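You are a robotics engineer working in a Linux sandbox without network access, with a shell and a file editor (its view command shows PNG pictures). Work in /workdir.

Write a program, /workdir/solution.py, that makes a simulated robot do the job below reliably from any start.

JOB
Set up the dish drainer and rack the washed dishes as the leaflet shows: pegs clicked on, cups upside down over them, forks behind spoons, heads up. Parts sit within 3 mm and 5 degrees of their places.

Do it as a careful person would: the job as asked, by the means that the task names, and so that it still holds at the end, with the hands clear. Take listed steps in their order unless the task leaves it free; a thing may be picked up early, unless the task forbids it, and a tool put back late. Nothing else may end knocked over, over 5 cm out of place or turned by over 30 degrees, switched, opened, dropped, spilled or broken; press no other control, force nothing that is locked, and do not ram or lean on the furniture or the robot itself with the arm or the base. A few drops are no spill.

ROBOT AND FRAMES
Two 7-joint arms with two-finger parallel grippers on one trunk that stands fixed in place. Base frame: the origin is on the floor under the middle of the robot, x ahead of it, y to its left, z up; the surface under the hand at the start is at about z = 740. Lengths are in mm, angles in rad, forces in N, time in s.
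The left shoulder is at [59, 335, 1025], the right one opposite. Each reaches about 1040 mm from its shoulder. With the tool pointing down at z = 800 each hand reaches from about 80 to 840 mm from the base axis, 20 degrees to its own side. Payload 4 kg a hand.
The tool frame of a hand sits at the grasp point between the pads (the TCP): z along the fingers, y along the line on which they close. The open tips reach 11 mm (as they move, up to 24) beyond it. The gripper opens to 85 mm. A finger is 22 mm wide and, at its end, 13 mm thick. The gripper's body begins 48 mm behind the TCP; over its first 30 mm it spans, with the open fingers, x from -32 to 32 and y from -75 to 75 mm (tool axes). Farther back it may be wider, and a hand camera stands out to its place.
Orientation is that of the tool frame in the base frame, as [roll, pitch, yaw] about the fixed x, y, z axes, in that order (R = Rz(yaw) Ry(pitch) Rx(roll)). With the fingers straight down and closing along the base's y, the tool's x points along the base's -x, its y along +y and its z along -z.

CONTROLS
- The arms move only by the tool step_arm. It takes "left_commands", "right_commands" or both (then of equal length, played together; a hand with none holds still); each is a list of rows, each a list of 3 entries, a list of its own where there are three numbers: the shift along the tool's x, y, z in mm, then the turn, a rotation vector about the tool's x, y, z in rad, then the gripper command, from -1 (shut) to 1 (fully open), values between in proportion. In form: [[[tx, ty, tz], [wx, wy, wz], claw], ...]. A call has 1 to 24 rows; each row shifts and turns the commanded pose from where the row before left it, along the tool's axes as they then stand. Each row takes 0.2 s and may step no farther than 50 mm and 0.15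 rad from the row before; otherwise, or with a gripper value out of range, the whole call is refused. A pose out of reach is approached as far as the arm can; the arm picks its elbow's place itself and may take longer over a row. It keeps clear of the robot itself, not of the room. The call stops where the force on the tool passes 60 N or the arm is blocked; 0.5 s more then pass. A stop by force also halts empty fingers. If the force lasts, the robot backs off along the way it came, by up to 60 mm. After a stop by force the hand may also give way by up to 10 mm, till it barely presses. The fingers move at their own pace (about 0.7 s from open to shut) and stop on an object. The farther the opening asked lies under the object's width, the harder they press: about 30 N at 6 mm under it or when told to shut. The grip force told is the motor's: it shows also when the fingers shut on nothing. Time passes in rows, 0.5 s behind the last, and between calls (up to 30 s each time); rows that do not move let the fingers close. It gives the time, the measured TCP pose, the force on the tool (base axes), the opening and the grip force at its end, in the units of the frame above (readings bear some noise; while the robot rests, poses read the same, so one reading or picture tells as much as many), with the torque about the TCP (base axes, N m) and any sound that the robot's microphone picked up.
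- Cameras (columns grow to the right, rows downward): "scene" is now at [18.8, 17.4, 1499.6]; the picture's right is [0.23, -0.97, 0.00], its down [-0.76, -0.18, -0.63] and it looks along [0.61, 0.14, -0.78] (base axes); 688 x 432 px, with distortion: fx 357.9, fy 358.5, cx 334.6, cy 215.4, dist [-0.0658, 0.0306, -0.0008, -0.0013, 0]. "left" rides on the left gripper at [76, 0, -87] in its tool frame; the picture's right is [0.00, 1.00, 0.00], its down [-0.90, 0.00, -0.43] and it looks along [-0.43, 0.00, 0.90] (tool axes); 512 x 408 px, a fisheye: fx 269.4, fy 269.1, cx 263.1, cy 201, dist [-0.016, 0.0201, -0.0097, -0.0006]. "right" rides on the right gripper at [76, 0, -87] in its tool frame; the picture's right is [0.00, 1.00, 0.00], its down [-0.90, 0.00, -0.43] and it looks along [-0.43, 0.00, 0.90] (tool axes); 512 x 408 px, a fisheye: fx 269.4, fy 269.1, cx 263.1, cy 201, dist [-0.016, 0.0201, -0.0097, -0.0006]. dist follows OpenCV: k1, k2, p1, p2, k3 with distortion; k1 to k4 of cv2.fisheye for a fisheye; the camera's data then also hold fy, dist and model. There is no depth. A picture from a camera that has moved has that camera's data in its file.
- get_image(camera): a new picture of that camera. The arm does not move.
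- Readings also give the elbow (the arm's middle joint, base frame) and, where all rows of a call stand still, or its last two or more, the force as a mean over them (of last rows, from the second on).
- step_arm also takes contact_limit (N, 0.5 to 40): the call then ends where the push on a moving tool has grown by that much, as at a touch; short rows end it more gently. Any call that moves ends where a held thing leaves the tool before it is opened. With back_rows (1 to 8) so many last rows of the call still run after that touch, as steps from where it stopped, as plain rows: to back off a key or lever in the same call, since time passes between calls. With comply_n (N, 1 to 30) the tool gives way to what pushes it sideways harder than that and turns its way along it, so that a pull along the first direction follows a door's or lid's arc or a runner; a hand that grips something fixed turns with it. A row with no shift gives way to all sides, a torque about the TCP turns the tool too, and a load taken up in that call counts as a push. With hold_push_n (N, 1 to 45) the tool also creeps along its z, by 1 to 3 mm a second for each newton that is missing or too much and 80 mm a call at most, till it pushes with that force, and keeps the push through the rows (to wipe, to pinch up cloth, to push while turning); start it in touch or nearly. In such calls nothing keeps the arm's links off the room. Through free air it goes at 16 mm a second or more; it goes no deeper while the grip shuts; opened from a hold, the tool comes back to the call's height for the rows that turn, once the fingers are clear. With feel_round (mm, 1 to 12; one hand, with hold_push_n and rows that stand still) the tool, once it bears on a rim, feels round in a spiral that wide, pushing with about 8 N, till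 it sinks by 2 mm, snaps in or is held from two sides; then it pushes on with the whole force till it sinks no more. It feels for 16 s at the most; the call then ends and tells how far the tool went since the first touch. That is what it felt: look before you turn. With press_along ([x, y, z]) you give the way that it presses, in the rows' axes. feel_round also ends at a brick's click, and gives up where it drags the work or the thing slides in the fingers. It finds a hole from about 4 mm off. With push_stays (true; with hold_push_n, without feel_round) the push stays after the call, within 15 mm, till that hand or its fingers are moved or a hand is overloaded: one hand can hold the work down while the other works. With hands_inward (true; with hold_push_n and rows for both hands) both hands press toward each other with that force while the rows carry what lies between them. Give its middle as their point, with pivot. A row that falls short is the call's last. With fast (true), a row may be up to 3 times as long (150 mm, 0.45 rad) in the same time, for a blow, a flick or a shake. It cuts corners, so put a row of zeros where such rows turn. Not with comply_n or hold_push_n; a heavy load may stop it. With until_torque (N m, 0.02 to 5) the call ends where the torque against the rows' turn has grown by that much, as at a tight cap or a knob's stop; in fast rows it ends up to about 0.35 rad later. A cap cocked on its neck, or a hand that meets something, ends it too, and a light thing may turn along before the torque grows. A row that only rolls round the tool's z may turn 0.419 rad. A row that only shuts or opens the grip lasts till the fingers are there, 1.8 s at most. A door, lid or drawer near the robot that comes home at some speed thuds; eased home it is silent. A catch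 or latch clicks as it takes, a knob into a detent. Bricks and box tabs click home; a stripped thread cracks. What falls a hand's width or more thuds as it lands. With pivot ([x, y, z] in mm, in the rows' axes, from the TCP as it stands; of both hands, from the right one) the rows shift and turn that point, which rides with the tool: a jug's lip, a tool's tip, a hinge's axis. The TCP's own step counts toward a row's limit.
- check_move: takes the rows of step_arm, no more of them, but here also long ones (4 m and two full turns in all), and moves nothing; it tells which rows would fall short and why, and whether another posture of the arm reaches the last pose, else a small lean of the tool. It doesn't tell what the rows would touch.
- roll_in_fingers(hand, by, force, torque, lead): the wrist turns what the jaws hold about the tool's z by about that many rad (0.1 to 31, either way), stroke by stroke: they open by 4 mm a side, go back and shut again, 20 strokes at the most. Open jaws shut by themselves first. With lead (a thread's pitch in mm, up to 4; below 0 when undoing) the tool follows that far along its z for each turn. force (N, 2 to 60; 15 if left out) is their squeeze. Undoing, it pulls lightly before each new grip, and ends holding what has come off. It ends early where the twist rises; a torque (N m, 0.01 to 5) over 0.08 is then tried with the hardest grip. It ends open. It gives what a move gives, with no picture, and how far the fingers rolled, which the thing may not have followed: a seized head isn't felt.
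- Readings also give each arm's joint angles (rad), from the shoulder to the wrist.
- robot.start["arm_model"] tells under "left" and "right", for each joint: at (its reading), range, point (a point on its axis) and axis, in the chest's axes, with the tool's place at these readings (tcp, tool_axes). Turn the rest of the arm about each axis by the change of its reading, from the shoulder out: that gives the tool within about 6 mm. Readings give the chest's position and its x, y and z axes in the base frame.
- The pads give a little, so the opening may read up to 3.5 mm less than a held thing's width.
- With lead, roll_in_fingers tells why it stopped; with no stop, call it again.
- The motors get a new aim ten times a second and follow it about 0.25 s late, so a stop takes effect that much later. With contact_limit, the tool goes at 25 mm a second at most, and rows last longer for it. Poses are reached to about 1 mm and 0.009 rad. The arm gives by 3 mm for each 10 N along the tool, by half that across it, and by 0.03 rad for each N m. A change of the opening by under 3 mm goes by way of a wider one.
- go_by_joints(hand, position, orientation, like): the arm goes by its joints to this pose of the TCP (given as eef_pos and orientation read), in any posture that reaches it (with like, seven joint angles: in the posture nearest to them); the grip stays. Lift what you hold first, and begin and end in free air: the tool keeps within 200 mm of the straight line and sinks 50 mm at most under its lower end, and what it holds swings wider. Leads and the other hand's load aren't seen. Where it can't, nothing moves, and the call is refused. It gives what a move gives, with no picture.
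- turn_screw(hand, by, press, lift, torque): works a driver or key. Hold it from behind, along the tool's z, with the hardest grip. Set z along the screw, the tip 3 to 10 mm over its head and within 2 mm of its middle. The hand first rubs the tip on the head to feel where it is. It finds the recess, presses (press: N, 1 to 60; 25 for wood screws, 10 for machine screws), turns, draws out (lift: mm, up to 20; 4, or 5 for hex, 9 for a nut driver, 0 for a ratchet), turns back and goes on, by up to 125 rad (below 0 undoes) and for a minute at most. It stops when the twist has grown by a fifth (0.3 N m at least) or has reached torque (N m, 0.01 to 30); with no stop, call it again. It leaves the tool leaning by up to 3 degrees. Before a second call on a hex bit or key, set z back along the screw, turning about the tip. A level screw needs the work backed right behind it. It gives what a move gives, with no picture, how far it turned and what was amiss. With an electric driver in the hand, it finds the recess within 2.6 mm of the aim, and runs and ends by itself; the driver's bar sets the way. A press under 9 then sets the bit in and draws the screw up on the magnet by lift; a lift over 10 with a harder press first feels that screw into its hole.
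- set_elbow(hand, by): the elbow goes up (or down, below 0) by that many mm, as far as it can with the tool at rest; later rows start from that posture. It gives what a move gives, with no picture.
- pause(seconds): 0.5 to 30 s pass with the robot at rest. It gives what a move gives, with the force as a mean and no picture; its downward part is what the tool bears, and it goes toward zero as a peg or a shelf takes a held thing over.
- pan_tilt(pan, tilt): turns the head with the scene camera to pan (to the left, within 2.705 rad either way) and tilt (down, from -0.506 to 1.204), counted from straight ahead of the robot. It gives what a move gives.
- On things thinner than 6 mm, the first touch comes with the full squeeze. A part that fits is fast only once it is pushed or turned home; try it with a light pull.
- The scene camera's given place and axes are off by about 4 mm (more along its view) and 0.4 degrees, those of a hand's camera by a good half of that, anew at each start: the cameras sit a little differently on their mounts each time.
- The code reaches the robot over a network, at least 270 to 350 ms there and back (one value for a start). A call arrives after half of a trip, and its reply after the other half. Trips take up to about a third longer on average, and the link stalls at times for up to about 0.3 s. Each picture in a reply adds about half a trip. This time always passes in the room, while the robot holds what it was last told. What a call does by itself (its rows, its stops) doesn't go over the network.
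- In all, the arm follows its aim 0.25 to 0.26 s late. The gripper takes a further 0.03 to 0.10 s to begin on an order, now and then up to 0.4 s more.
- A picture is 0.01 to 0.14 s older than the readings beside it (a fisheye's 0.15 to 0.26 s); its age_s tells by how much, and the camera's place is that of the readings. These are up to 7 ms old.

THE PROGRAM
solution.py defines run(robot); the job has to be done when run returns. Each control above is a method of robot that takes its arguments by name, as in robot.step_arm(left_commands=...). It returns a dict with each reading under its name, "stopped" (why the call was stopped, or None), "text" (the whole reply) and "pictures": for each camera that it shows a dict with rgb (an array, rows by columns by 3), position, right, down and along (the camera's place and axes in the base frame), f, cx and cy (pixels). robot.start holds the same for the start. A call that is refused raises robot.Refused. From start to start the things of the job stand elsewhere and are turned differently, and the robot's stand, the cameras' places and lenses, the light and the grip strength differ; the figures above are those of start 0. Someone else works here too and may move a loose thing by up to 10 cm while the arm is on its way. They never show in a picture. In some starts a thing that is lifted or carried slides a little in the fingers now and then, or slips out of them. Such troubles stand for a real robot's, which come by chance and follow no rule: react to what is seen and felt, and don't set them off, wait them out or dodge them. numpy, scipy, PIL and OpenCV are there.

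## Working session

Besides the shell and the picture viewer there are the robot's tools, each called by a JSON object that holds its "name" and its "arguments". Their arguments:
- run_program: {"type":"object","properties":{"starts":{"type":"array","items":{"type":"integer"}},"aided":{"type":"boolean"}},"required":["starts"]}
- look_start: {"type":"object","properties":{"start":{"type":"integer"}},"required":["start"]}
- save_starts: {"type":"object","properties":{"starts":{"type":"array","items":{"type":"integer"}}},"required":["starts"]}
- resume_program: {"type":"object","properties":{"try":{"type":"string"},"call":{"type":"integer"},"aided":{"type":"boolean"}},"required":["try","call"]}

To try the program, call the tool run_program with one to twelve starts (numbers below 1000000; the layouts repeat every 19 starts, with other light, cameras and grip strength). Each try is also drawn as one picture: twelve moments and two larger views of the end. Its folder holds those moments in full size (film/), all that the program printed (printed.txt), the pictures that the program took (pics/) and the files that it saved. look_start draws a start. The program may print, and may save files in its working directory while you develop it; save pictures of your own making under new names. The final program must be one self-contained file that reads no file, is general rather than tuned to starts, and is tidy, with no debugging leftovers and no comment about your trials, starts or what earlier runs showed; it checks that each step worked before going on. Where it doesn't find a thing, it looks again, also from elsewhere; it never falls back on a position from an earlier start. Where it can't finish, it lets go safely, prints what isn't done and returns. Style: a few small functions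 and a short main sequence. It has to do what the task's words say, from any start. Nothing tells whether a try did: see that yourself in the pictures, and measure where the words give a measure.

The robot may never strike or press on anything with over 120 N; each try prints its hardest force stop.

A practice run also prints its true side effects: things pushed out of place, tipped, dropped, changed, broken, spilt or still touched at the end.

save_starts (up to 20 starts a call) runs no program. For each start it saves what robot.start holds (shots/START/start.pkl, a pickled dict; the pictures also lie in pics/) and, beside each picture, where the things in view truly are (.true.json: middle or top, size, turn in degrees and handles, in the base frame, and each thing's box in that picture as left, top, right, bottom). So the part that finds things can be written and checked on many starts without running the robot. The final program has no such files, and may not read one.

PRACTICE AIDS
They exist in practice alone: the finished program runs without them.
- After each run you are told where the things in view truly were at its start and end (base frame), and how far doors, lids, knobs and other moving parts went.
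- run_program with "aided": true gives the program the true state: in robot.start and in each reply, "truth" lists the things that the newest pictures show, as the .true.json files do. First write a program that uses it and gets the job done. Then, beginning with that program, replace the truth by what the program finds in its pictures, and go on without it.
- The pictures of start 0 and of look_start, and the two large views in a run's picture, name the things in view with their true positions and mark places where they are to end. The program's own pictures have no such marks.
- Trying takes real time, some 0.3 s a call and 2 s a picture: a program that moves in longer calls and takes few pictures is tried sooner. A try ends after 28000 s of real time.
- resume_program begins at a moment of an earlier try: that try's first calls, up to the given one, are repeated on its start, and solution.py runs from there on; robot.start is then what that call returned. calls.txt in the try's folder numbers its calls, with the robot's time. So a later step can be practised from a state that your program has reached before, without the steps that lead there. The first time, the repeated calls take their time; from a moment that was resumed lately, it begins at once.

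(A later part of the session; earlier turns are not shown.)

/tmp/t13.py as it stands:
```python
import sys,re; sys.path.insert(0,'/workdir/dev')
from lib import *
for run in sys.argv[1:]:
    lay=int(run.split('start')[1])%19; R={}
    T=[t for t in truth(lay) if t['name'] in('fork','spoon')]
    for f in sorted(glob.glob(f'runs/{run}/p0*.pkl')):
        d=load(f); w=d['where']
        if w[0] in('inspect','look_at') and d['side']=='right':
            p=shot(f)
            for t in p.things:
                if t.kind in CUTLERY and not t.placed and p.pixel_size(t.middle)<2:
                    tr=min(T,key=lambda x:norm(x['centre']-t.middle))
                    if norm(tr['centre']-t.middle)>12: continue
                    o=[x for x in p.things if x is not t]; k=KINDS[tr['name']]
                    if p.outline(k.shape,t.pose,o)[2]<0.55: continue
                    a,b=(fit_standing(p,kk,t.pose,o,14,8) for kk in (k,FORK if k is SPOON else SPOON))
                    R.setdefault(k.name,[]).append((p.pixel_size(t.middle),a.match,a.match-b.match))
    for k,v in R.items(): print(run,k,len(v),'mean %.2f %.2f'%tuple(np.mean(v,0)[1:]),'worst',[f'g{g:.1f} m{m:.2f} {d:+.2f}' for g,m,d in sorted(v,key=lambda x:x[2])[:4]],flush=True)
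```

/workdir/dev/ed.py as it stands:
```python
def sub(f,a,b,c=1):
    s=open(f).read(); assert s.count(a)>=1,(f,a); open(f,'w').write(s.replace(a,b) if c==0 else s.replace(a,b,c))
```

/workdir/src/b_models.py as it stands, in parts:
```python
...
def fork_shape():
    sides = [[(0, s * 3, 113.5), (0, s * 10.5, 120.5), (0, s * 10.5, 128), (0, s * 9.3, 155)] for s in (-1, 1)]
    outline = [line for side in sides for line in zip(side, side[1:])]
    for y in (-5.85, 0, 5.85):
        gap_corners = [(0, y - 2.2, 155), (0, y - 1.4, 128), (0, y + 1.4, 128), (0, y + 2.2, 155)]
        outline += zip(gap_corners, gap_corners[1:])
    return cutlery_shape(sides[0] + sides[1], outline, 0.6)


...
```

```bash
cd /workdir && cp src/b_models.py /tmp/b_tines.py && python - <<'E'
import sys; sys.path.insert(0,'dev')
from ed import sub
sub('src/b_models.py','''    for y in (-5.85, 0, 5.85):
        gap_corners = [(0, y - 2.2, 155), (0, y - 1.4, 128), (0, y + 1.4, 128), (0, y + 2.2, 155)]
        outline += zip(gap_corners, gap_corners[1:])
''','''    outline += [((0, y - 1.4, 127.7), (0, y + 1.4, 127.7)) for y in (-5.85, 0, 5.85)]
''')
E
python /tmp/t12.py > /tmp/o12.txt & sleep 3; python /tmp/t13.py 030_start22 030_start9 030_start16 027_start0 034_start39 034_start40 034_start44 034_start45 033_start32 033_start27; wait; cat /tmp/o12.txt
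```

```text
030_start22 spoon 18 mean 0.79 0.12 worst ['g1.4 m0.79 +0.06', 'g0.8 m0.87 +0.07', 'g0.8 m0.71 +0.08', 'g0.7 m0.73 +0.09']
030_start22 fork 15 mean 0.86 0.11 worst ['g0.9 m0.83 +0.07', 'g0.9 m0.78 +0.07', 'g1.2 m0.76 +0.08', 'g1.0 m0.84 +0.09']
030_start9 fork 16 mean 0.83 0.10 worst ['g0.8 m0.69 +0.02', 'g0.9 m0.75 +0.06', 'g1.0 m0.79 +0.07', 'g1.2 m0.78 +0.08']
030_start9 spoon 17 mean 0.79 0.10 worst ['g0.8 m0.79 +0.07', 'g0.8 m0.87 +0.08', 'g1.1 m0.96 +0.08', 'g0.8 m0.78 +0.09']
030_start16 fork 11 mean 0.83 0.09 worst ['g1.0 m0.75 +0.01', 'g0.8 m0.75 +0.02', 'g0.9 m0.80 +0.04', 'g0.9 m0.83 +0.05']
030_start16 spoon 19 mean 0.76 0.12 worst ['g0.8 m0.70 +0.06', 'g0.7 m0.69 +0.08', 'g0.8 m0.78 +0.10', 'g0.9 m0.76 +0.10']
027_start0 fork 15 mean 0.85 0.10 worst ['g0.9 m0.78 +0.07', 'g1.0 m0.81 +0.07', 'g0.9 m0.84 +0.07', 'g0.8 m0.80 +0.07']
027_start0 spoon 19 mean 0.79 0.12 worst ['g1.0 m0.76 +0.06', 'g0.8 m0.72 +0.07', 'g0.8 m0.70 +0.07', 'g0.8 m0.88 +0.09']
034_start39 fork 17 mean 0.82 0.07 worst ['g1.4 m0.66 +0.00', 'g1.4 m0.65 +0.00', 'g0.9 m0.76 +0.00', 'g1.3 m0.70 +0.01']
034_start39 spoon 21 mean 0.76 0.11 worst ['g1.3 m0.74 +0.02', 'g1.3 m0.75 +0.07', 'g0.7 m0.85 +0.08', 'g1.4 m0.73 +0.08']
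034_start40 spoon 20 mean 0.76 0.12 worst ['g0.7 m0.84 +0.08', 'g1.1 m0.75 +0.08', 'g0.7 m0.85 +0.09', 'g1.4 m0.82 +0.09']
034_start40 fork 14 mean 0.81 0.08 worst ['g0.9 m0.71 -0.02', 'g1.0 m0.74 -0.01', 'g1.2 m0.69 +0.04', 'g0.9 m0.74 +0.05']
034_start44 fork 13 mean 0.83 0.08 worst ['g0.8 m0.72 +0.00', 'g1.0 m0.77 +0.01', 'g0.9 m0.77 +0.02', 'g0.9 m0.76 +0.03']
034_start44 spoon 16 mean 0.76 0.12 worst ['g0.7 m0.71 +0.08', 'g0.7 m0.87 +0.08', 'g0.8 m0.67 +0.09', 'g0.9 m0.78 +0.09']
034_start45 fork 20 mean 0.80 0.07 worst ['g0.8 m0.67 -0.00', 'g1.1 m0.76 +0.00', 'g1.0 m0.73 +0.00', 'g1.4 m0.84 +0.00']
034_start45 spoon 21 mean 0.78 0.09 worst ['g1.0 m0.73 +0.00', 'g0.8 m0.67 +0.00', 'g0.9 m0.71 +0.00', 'g0.9 m0.72 +0.01']
033_start32 fork 43 mean 0.78 0.04 worst ['g0.8 m0.80 -0.07', 'g0.7 m0.77 -0.06', 'g1.7 m0.63 -0.03', 'g1.7 m0.65 -0.03']
033_start32 spoon 54 mean 0.75 0.07 worst ['g1.6 m0.57 -0.05', 'g1.6 m0.61 -0.03', 'g0.9 m0.45 +0.00', 'g0.9 m0.75 +0.00']
033_start27 fork 34 mean 0.81 0.08 worst ['g1.7 m0.74 +0.01', 'g1.5 m0.64 +0.01', 'g0.9 m0.73 +0.02', 'g1.4 m0.63 +0.03']
033_start27 spoon 41 mean 0.79 0.13 worst ['g1.6 m0.71 +0.01', 'g1.6 m0.77 +0.06', 'g0.7 m0.85 +0.07', 'g1.5 m0.72 +0.07']
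hand0 2fork 12 mean [-0.47  0.25 -0.32  0.72  0.06] sd [0.67 0.49 0.45 0.08 0.06] min [-1.67 -0.02 -1.1   0.6  -0.02] max [0.02 1.76 0.02 0.88 0.18]
hand0 2spoon 8 mean [ 0.22  0.   -0.19  0.72  0.11] sd [0.5  0.09 0.29 0.06 0.06] min [-0.02 -0.24 -0.84  0.63  0.05] max [ 1.53  0.1  -0.    0.83  0.21]
hand0 9fork 12 mean [-0.    0.   -0.02  0.8   0.09] sd [0.01 0.01 0.02 0.08 0.07] min [-0.02 -0.02 -0.04  0.66 -0.06] max [0.01 0.02 0.   0.92 0.19]
hand0 9spoon 8 mean [ 0.55 -0.14 -0.17  0.83  0.13] sd [0.92 0.28 0.27 0.11 0.09] min [-0.01 -0.72 -0.67  0.58 -0.04] max [2.21 0.03 0.01 0.94 0.24]
hand4 2fork 12 mean [-0.41  0.12 -0.75  0.76  0.11] sd [2.02 0.84 0.59 0.06 0.05] min [-2.13 -1.47 -1.61  0.68 -0.01] max [4.   1.42 0.44 0.87 0.17]
hand4 2spoon 8 mean [ 1.09  0.05 -0.52  0.77  0.16] sd [0.62 0.47 0.18 0.06 0.04] min [ 0.16 -1.07 -0.71  0.67  0.07] max [ 2.36  0.51 -0.21  0.86  0.22]
hand4 9fork 12 mean [ 2.21  0.02 -0.17  0.79  0.08] sd [2.22 0.66 0.29 0.09 0.06] min [-1.81 -1.01 -0.7   0.64  0.  ] max [4.01 1.73 0.16 0.93 0.2 ]
hand4 9spoon 8 mean [ 1.77 -0.43 -0.54  0.86  0.17] sd [1.06 0.49 0.28 0.13 0.09] min [ 0.07 -1.05 -0.82  0.61 -0.02] max [4.   0.49 0.02 0.97 0.25]
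rest fork 54 mean [0.05 0.03 0.82 0.08] sd [0.68 0.51 0.07 0.05] min [-1.66 -1.29  0.68 -0.02] max [1.97 1.56 0.98 0.19]
rest spoon 70 mean [ 0.86 -0.47  0.77  0.12] sd [0.39 0.83 0.08 0.03] min [-0.25 -3.38  0.58  0.06] max [1.76 1.21 0.96 0.25]
```

```bash
cd /workdir && wc -l src/*.py && cat dev/exp_lean.py && cat dev/build.py
```

```text
019_start2: first complete job (by resumes). dev/dry.py = kinematic dry run over layouts (V=1, K=kinds); all layouts planned OK.
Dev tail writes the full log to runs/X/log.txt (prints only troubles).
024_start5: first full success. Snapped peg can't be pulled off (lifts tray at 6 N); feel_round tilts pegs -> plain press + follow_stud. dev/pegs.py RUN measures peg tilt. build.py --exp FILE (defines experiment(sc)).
029: 4 starts at once all aborted by simulator at 20 min (cause unknown). Plate in-hand: settles 11.5 deg about the pads (Grasp.settling).
032: drop batch after endwise peg grasps, lying holder, clearing_plan, review_cutlery; dev caps via --caps FILL,RUN
  203 src/a_geometry.py
  160 src/b_models.py
  471 src/c_vision.py
  152 src/d_arm.py
  360 src/e_plan.py
  250 src/f_scene.py
  368 src/g_job.py
 1964 total

def _tlog(tag, arm, thing, rep):
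    m = thing.middle
    c = [t for t in rep.get('truth', []) if t['name'] in ('fork', 'spoon') and norm(np.array(t['centre']) - m) < 22]
    if c:
        t = min(c, key=lambda t: norm(np.array(t['centre']) - m)); up = thing.pose[:3, 2]
        _log('   TRUTH', tag, t['name'], 'true-est', np.array(t['centre']) - m, 'tilt', t.get('tilt'), 'est', round(np.degrees(np.arccos(min(up[2], 1))), 1), 'z', t.get('foot_top_z'), 'yaw', t.get('yaw'), {k: v for k, v in t.items() if k not in ('name', 'centre', 'size', 'yaw', 'tilt', 'foot_top_z')}, 'F', arm.force, round(arm.opening, 1))
    else: _log('   TRUTH', tag, 'none')
def _peek(tag, arm, thing):
    rep = arm.robot.get_image(camera=arm.side); _tlog(tag, arm, thing, rep)
    _keep(Picture(rep['pictures'][arm.side], arm.pose @ arm.camera, (arm.shape, arm.pose)), arm.side, arm)
_seat0 = seat
def seat(arm, above, target, step, attempt):
    if step.kind in CUTLERY: _peek('above', arm, arm.load)
    r = _seat0(arm, above, target, step, attempt)
    if step.kind in CUTLERY: _peek('seated', arm, arm.load)
    return r
def let_go(arm):
    thing = arm.load; arm.load = None
    arm.jaws(arm.grasp.release)
    if thing.kind in CUTLERY: arm.wait(4); _peek('opened', arm, thing)
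    arm.go(arm.pose @ shift(z=-BACK_OFF), stride=15)
    if thing.kind in CUTLERY: _peek('backed', arm, thing)
_cl0 = check_load
def check_load(sc, arm, pic):
    if arm.load.kind in CUTLERY: _peek('before fit', arm, arm.load)
    _cl0(sc, arm, pic)
import sys,glob,base64,argparse
a=argparse.ArgumentParser(); a.add_argument('--final',action='store_true'); a.add_argument('--ck'); a.add_argument('--n',type=int,default=99); a.add_argument('--skip',default=''); a.add_argument('-v',action='store_true'); a.add_argument('--tail',default='dev/tail.py')
a.add_argument('--drop',default=''); a.add_argument('--only',action='store_true'); a.add_argument('--few',action='store_true')
a.add_argument('--caps',default='700,2700'); a.add_argument('--exp'); a=a.parse_args()
s=''.join(open(f).read() for f in sorted(glob.glob('/workdir/src/[a-y]_*.py')))
import pickle,os
if a.ck:
    st=pickle.load(open(a.ck,'rb')); st=st.get('state',st)
    if 'homes' not in st: st['homes']=[t[:2] for t in pickle.load(open(sorted(glob.glob(os.path.dirname(a.ck)+'/ck*'))[0],'rb'))['things'] if not t[2]]
    a.ck='/tmp/ck.pkl'; pickle.dump(st,open(a.ck,'wb'))
if not a.final:
    s+=open(a.tail).read()+f"\n_RESUME={base64.b64encode(open(a.ck,'rb').read()) if a.ck else None!r}\n_COUNT={a.n}\n_SKIP={a.skip.split(',')!r}\n_VERBOSE={a.v}\n_DROP={a.drop.split()!r}\n_CAPS=({a.caps})\n_ONLY={a.only}\n_FEW={a.drop.split()*a.few!r}\n"
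if a.exp: s+=open(a.exp).read()
open('/workdir/solution.py','w').write(s); compile(s,'solution.py','exec')
```

```bash
cd /workdir && cat src/g_job.py
```

```text
# ---------------------------------------------------------------- handling

@dataclass
class Step:
    """Things of a kind go to places on their host. way_in leads there by offsets,
    play is how far above or below its place a thing may meet its seat, sway is how it may
    shift and lean there once it is let go, and beyond the tolerance (mm, degrees) it is put in anew."""
    kind: Kind
    host: Kind
    places: list
    way_in: list
    play: float
    sway: tuple
    tolerance: tuple


def offset(up, left=0, back=0, roll=0, pitch=0):
    return np.array([back, left, up, roll, pitch, 0])


PAST_HEADS = [offset(105, -4, -100, 7, 25), offset(95, -4, roll=7), offset(78, -4, roll=7), offset(40, -1, roll=7), offset(18)]
STEPS = [
    Step(RACK, DRAINER, [RACK_PLACE], [offset(25), offset(8)], 2.5, (5, 5, 0, 0, 0, 3), (2.8, 2.5)),
    Step(HOLDER, DRAINER, [HOLDER_PLACE], [offset(35), offset(19)], 4, (5, 5, 0, 0, 0, 3), (2.8, 2.5)),
    Step(PEG, DRAINER, [shift(x, y, FLOOR) for x, y in STUDS], [offset(65), offset(13)], 3, (2, 2, 0, 5, 5, 0), (5, 15)),
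    Step(PLATE, RACK, [shift(0, y + 12, 72) @ turn(x=90) for y in (48, 16, -16, -48)],
         [offset(110, 4), offset(72, 4), offset(46, 4), offset(34)], 17, (3, 5, 0, 6, 0, 0), (9, 12)),
    Step(FORK, HOLDER, [shift(x, y, 3) for x, y in CELLS[:3]], PAST_HEADS, 10, (0, 0, 0, 10, 9, 0), (9, 15)),
    Step(SPOON, HOLDER, [shift(x, y, 3) for x, y in CELLS[3:]], PAST_HEADS, 10, (0, 0, 0, 10, 9, 0), (9, 15)),
    Step(CUP, DRAINER, [shift(x, y, FLOOR) @ CUP_OVER for x, y in STUDS[::-1]], [offset(75), offset(8)],
         6, (12, 12, 0, 0, 0, 0), (2.5, 4)),
]
ROUND_ABOUT = sorted(itertools.product((0, -1.7, 1.7), repeat=2), key=norm)


def nearest_like(kind, pose, goal):
    """Of the poses in which the thing looks the same, the one nearest to the goal."""
    if kind in TURNED:
        return pose @ turn(z=heading(inv(pose) @ goal))
    return min((pose @ symmetry for symmetry in symmetries(kind)), key=lambda option: gap(option, goal)[1])


def hold_for(scene, arm, thing, pose, grip, hand, extra=(), lift=70.0):
    hold = best_hold(arm, thing.kind, pose, grip, hand, scene.others(thing) + list(extra), lift)
    if hold.cost == np.inf:
        raise Trouble(f'no room for the {arm.side} hand at the {thing.kind.name}')
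    return hold


def inspect(scene, arm, thing):
    """Looks at the thing and its neighbours; they must still be there, and be what they seemed."""
    kind, count, picture = thing.kind, len(scene.things), arm.look()
    near = [other for other in scene.loose(thing.middle, 170) if other is thing or not other.fallen]
    review(scene, picture, sorted(near, key=lambda other: norm(other.middle - thing.middle)))
    if len(scene.things) < count:
        find_things(picture, GROUPS, scene.things)
    if len(scene.things) < count or thing not in scene.things or thing.kind is not kind:
        raise Trouble(f'things have changed round the {kind.name}')


def close_on(arm, thing, grasp, target):
    """Goes gently to the target and shuts the fingers, which bring the thing to their middle and square to themselves."""
    if not arm.glide(target, touch=6):
        arm.go(target, within=1, touch=6)
    elif gap(arm.pose, target)[0] < 4:
        arm.glide(shift(z=1.5) @ arm.pose)
    else:
        raise Trouble(f'the fingers met something on their way to the {thing.kind.name}')
    slide = untwist(inv(arm.pose) @ nearest_like(thing.kind, thing.pose, arm.pose @ inv(grasp.pose)) @ grasp.pose)
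    arm.jaws(0)
    if not max(grasp.width - 5, 1) < arm.opening < grasp.width + 4:
        raise Trouble(f'the fingers missed the {thing.kind.name}')
    arm.load, arm.held = thing, twist(slide * (1, 0, 1, 0, 1, 0)) @ inv(grasp.settling @ grasp.pose)


def take(scene, arm, thing, grasp):
    arm.tried.append(grasp)
    hold = hold_for(scene, arm, thing, thing.pose, grasp.pose, grasp.taking)
    arm.open_for(grasp)
    ready = hold.pose @ shift(z=-BACK_OFF)
    travel(arm, raised(arm, ready, max(OVERHEAD - height_of([(arm.shape, ready)]), 0)), scene.things, hold.joints)
    inspect(scene, arm, thing)
    hold = hold_for(scene, arm, thing, thing.pose, grasp.pose, grasp.taking)
    travel(arm, hold.pose @ shift(z=-BACK_OFF), scene.things, hold.joints)
    inspect(scene, arm, thing)
    target = nearest_like(thing.kind, thing.pose, hold.pose @ inv(grasp.pose)) @ grasp.pose
    arm.go(target @ shift(z=-25), within=1)
    close_on(arm, thing, grasp, target)
    arm.go(shift(z=40) @ arm.pose)
    picture = arm.look()
    check_load(scene, arm, picture)
    if thing.kind in CUTLERY:
        check_head(scene, picture, thing)


def check_head(scene, picture, thing):
    """Makes sure, from close by, that a fork is a fork and a spoon a spoon."""
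    matches = {kind: refine([picture], kind, thing.pose, shift(*thing.middle), np.ones(6), scene.others(thing)).match
               for kind in CUTLERY}
    if max(matches.values()) > matches[thing.kind] + 0.06:
        raise Trouble(f'what the fingers hold is no {thing.kind.name}')


def check_load(scene, arm, picture):
    """Finds how the thing sits in the fingers now."""
    thing, pads = arm.load, arm.pose @ shift(z=finger_tip(arm.grasp.width) - 5)
    spans = np.array([9, 1, 5, 6, 0, 3] if thing.kind is PLATE else [9, 0.5, 9, 0.5, 12, 0.5])
    fit = track(picture, thing.kind, thing.pose, pads, spans, scene.others(thing))
    if fit.match < 0.45:
        fit = track(picture, thing.kind, thing.pose, pads, spans * (1.7, 1, 1.7, 1.5, 3, 1), scene.others(thing))
    if arm.opening < 1 or fit.match < 0.3:
        raise Trouble(f'the {thing.kind.name} does not sit in the fingers as it should')
    thing.pose, arm.held = fit.pose, inv(arm.pose) @ fit.pose


def press_home(arm, target):
    """Presses a peg down in small steps, steering it to stay over its stud, till it clicks."""
    for _ in range(20):
        if arm.clicked or arm.force[2] > 22:
            break
        x, y, _ = (target - arm.pose)[:3, 3] / 2
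        arm.step([arm.row((x, y, -1.2)), arm.still])


def seat(arm, above, target, step, attempt):
    """Lowers the thing till it stands, and tells whether it is home.
    On the rim of a frame or stud, later attempts try round about."""
    for x, y in ROUND_ABOUT[:1 + 4 * attempt * (step.kind in (RACK, HOLDER, PEG))]:
        arm.go(shift(x, y) @ above, within=0.6)
        arm.clicked = False
        if not arm.glide(shift(x, y, -step.play - 3) @ target, touch=4):
            break
        if step.kind is PEG and arm.pose[2, 3] < target[2, 3] + 7.5:
            press_home(arm, shift(x, y) @ target)
            return arm.clicked
        if arm.pose[2, 3] < target[2, 3] + step.play:
            return True
    return False


def let_go(arm):
    arm.load = None
    arm.jaws(arm.grasp.release)
    arm.go(arm.pose @ shift(z=-BACK_OFF), stride=15)


def put(scene, arm, step, place):
    """Brings what the arm holds to the place on the step's host and lets it go."""
    thing, host = arm.load, scene.the(step.host)

    def way_in():
        hold = hold_for(scene, arm, thing, host.pose @ place, inv(arm.held), arm.grasp.leaving)
        frame = host.pose @ shift(*place[:3, 3])
        return [nudged(hold.pose, frame, vector) for vector in step.way_in + [offset(0)]], hold

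    attempts = [0, 1, 2]
    for _ in range(7):
        if not attempts:
            break
        path, hold = way_in()
        travel(arm, path[0], scene.things, hold.joints)
        picture, before = arm.look(), thing.pose
        check_load(scene, arm, picture)
        if not follow_drainer(scene, picture) and drainer_has_moved(scene, scene.head_picture(arm=arm)):
            continue
        if gap(before, thing.pose)[0] > 8 or gap(before, thing.pose)[1] > 4:
            continue
        if step.kind is PEG:
            follow_stud(scene, picture, place)
        path, hold = way_in()
        travel(arm, path[0], scene.things, hold.joints)
        attempt = attempts.pop(0)
        seated = not any(arm.glide(pose, touch=6) for pose in path[1:-1]) and seat(arm, *path[-2:], step, attempt)
        if arm.opening < 1:
            raise Trouble(f'the {thing.kind.name} has left the fingers')
        if (not drainer_has_moved(scene, scene.head_picture(arm=arm)) or step.kind is PEG) and seated:
            return let_go(arm)
        arm.go(shift(z=path[0][2, 3] - arm.pose[2, 3]) @ arm.pose, stride=15)
    raise Trouble(f'the {thing.kind.name} does not go into its place')


def set_down(scene, arm, stop):
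    """Stands what the arm holds on the table."""
    thing = arm.load
    for height in (60, 25):
        hold = hold_for(scene, arm, thing, stop, inv(arm.held), arm.grasp.leaving)
        travel(arm, shift(z=height) @ hold.pose, scene.things, hold.joints)
        with contextlib.suppress(Trouble):
            check_load(scene, arm, arm.look())
    arm.glide(shift(z=-20) @ hold.pose, touch=4)
    let_go(arm)


def hand_over(scene, giver, taker, grasp, stop):
    thing = giver.load
    give = hold_for(scene, giver, thing, stop, inv(giver.held), giver.grasp.leaving, lift=0)
    travel(giver, give.pose, scene.things, give.joints)
    check_load(scene, giver, giver.look())
    hand = hand_as_thing(giver.grasp.leaving, giver.pose)
    hold = hold_for(scene, taker, thing, thing.pose, grasp.pose, grasp.taking, [hand], lift=0)
    taker.open_for(grasp)
    travel(taker, hold.pose @ shift(z=-90), scene.things + [hand], hold.joints)
    taker.go(hold.pose @ shift(z=-35), within=1)
    close_on(taker, thing, grasp, hold.pose)
    let_go(giver)
    giver.go(giver.pose @ shift(z=-50))
    park(scene, giver)


def make_room(scene, candidates):
    """Presses lightly on a piece of cutlery that lies too close to another, and slides it aside."""
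    for thing, way in itertools.chain(*[slides(scene, candidate) for candidate in candidates]):
        arm, hold = finger_on(scene, thing)
        if hold.cost < np.inf:
            scene.handled = thing
            park(scene, *[other for other in scene.arms if other is not arm])
            arm.jaws(0)
            travel(arm, shift(z=20) @ hold.pose, scene.things, hold.joints)
            if arm.glide(shift(z=-6) @ hold.pose, touch=2):
                arm.step([arm.still] * 2 + [arm.row(way / 8)] * 8 + [arm.still], hold_push_n=3)
            arm.go(shift(z=BACK_OFF) @ arm.pose)
            return recover(scene)
    raise Trouble('nothing can be taken to the next place')


def check_place(scene, arm, thing, step, place):
    """Finds how the thing that was let go stands at its place, if need be from elsewhere."""
    host = scene.the(step.host)
    for azimuth in (None, 0, 50, -50):
        with contextlib.suppress(Trouble):
            if azimuth is not None:
                travel(arm, view_of(arm, thing.middle, azimuth, 40, 270), scene.things)
            picture = arm.look()
            follow_drainer(scene, picture)
            frame = host.pose @ shift(*place[:3, 3])
            fit = track(picture, thing.kind, host.pose @ place, frame, np.array(step.sway), scene.others(thing))
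            if fit.match > {RACK: 0.72, HOLDER: 0.72, PEG: 0.3}.get(step.kind, 0.5) and fit.in_view > 0.2:
                thing.pose = fit.pose
                return
    raise Trouble(f'the {thing.kind.name} is not in its place')


def deliver(scene, step, place):
    """Moves a thing of the step's kind to the place, or to a stop on its way there. What lies in the way goes first."""
    goal = scene.the(step.host).pose @ place
    if not any(thing.kind is step.kind for thing in scene.loose()):
        for thing in scene.loose():
            if thing.kind in group_of(step.kind):
                scene.lose(thing)
        look_for_lost(scene)
        sweep(scene, step.kind)
    candidates = [thing for thing in scene.loose() if thing.kind is step.kind]
    choices = ([thing for thing in candidates if overlap(thing, Thing(step.kind, goal))],
               [thing for thing in candidates if thing.fallen], candidates)
    plans = itertools.chain((plan_for(scene, choice, goal) for choice in choices if choice),
                            (clearing_plan(scene, thing) for thing in candidates))
    plan = next(filter(None, plans), None)
    if not plan:
        return make_room(scene, candidates)
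    thing, arm = plan.thing, plan.arm
    scene.handled = thing
    park(scene, *[other for other in scene.arms if other is not arm])
    take(scene, arm, thing, plan.grasp)
    if plan.taker:
        hand_over(scene, arm, *plan.taker, plan.stop)
        arm = plan.taker[0]
    elif plan.stop is not None:
        set_down(scene, arm, plan.stop)
        return recover(scene)
    put(scene, arm, step, place)
    check_place(scene, arm, thing, step, place)


def is_filled(scene, step, place, leeway):
    """Whether a thing stands in the place; that thing then counts as placed."""
    goal = scene.the(step.host).pose @ place
    for thing in scene.loose():
        miss = gap(nearest_like(thing.kind, thing.pose, goal), goal)
        if thing.kind is step.kind and (np.subtract(miss, step.tolerance) < leeway).all():
            thing.placed = True
            return True
    return False


def resting_place(scene, arm):
    thing, others = arm.load, scene.others(arm.load)
    for height in (0, 10, 25, 45):
        for stops in itertools.islice(free_stands(scene, thing, thing.middle), 40):
            for stop in shift(z=height) @ np.array(stops):
                if best_hold(arm, thing.kind, stop, inv(arm.held), arm.grasp.leaving, others).cost < 10:
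                    return stop
    raise Trouble(f'there is no room to set the {thing.kind.name} down')


def clear_hands(scene):
    """Sets down what the hands still hold and takes them out of the way."""
    for arm in sorted(scene.arms, key=lambda arm: arm.load is not None):
        arm.wait(3)
        if arm.load and arm.opening < 1.5:
            scene.lose(arm.load)
            arm.load = None
        if arm.load:
            set_down(scene, arm, resting_place(scene, arm))
        elif arm.grasp and clearance(bodies_at(arm, arm.pose), scene.things) < 25:
            arm.jaws(arm.grasp.opening)
            arm.glide(arm.pose @ shift(z=-BACK_OFF), touch=10)
        park(scene, arm)
        arm.jaws(85)


def recover(scene):
    """Clears the hands and finds all things anew, above all the one that was handled last."""
    clear_hands(scene)
    if scene.handled in scene.loose():
        scene.lose(scene.handled)
    survey(scene)


def fill(scene, step, place):
    """Gets a thing to the place, beginning anew after trouble."""
    troubled = False
    for arm in scene.arms:
        arm.tried.clear()
    for attempt in range(16):
        try:
            if troubled:
                recover(scene)
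            else:
                deliver(scene, step, place)
            troubled = False
            if is_filled(scene, step, place, attempt / 4):
                return
        except Trouble as trouble:
            print(f'Trying again: {trouble}.')
            troubled = True
    raise Trouble(f'a {step.kind.name} could not be put in its place')


def prepare(scene):
    park(scene, *scene.arms)
    for attempts_left in (2, 1, 0):
        try:
            scene.things.clear()
            calibrate(scene, find_drainer(scene))
            break
        except Trouble:
            if not attempts_left:
                raise
    survey(scene)
    scene.things.append(cutlery_rest(scene.things))
    scene.spots, scene.homes = table_spots(scene.things), [replace(thing) for thing in scene.loose()]


def run(robot):
    scene = Scene(robot)
    to_do = [(step, place) for step in STEPS for place in step.places]
    try:
        prepare(scene)
        while to_do:
            fill(scene, *to_do[0])
            del to_do[0]
        print('The drainer is set up and the dishes are racked.')
    except Trouble as trouble:
        print(f'Stopped: {trouble}. Not in place: {", ".join(step.kind.name for step, _ in to_do)}.')
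    with contextlib.suppress(Trouble):
        clear_hands(scene)
```

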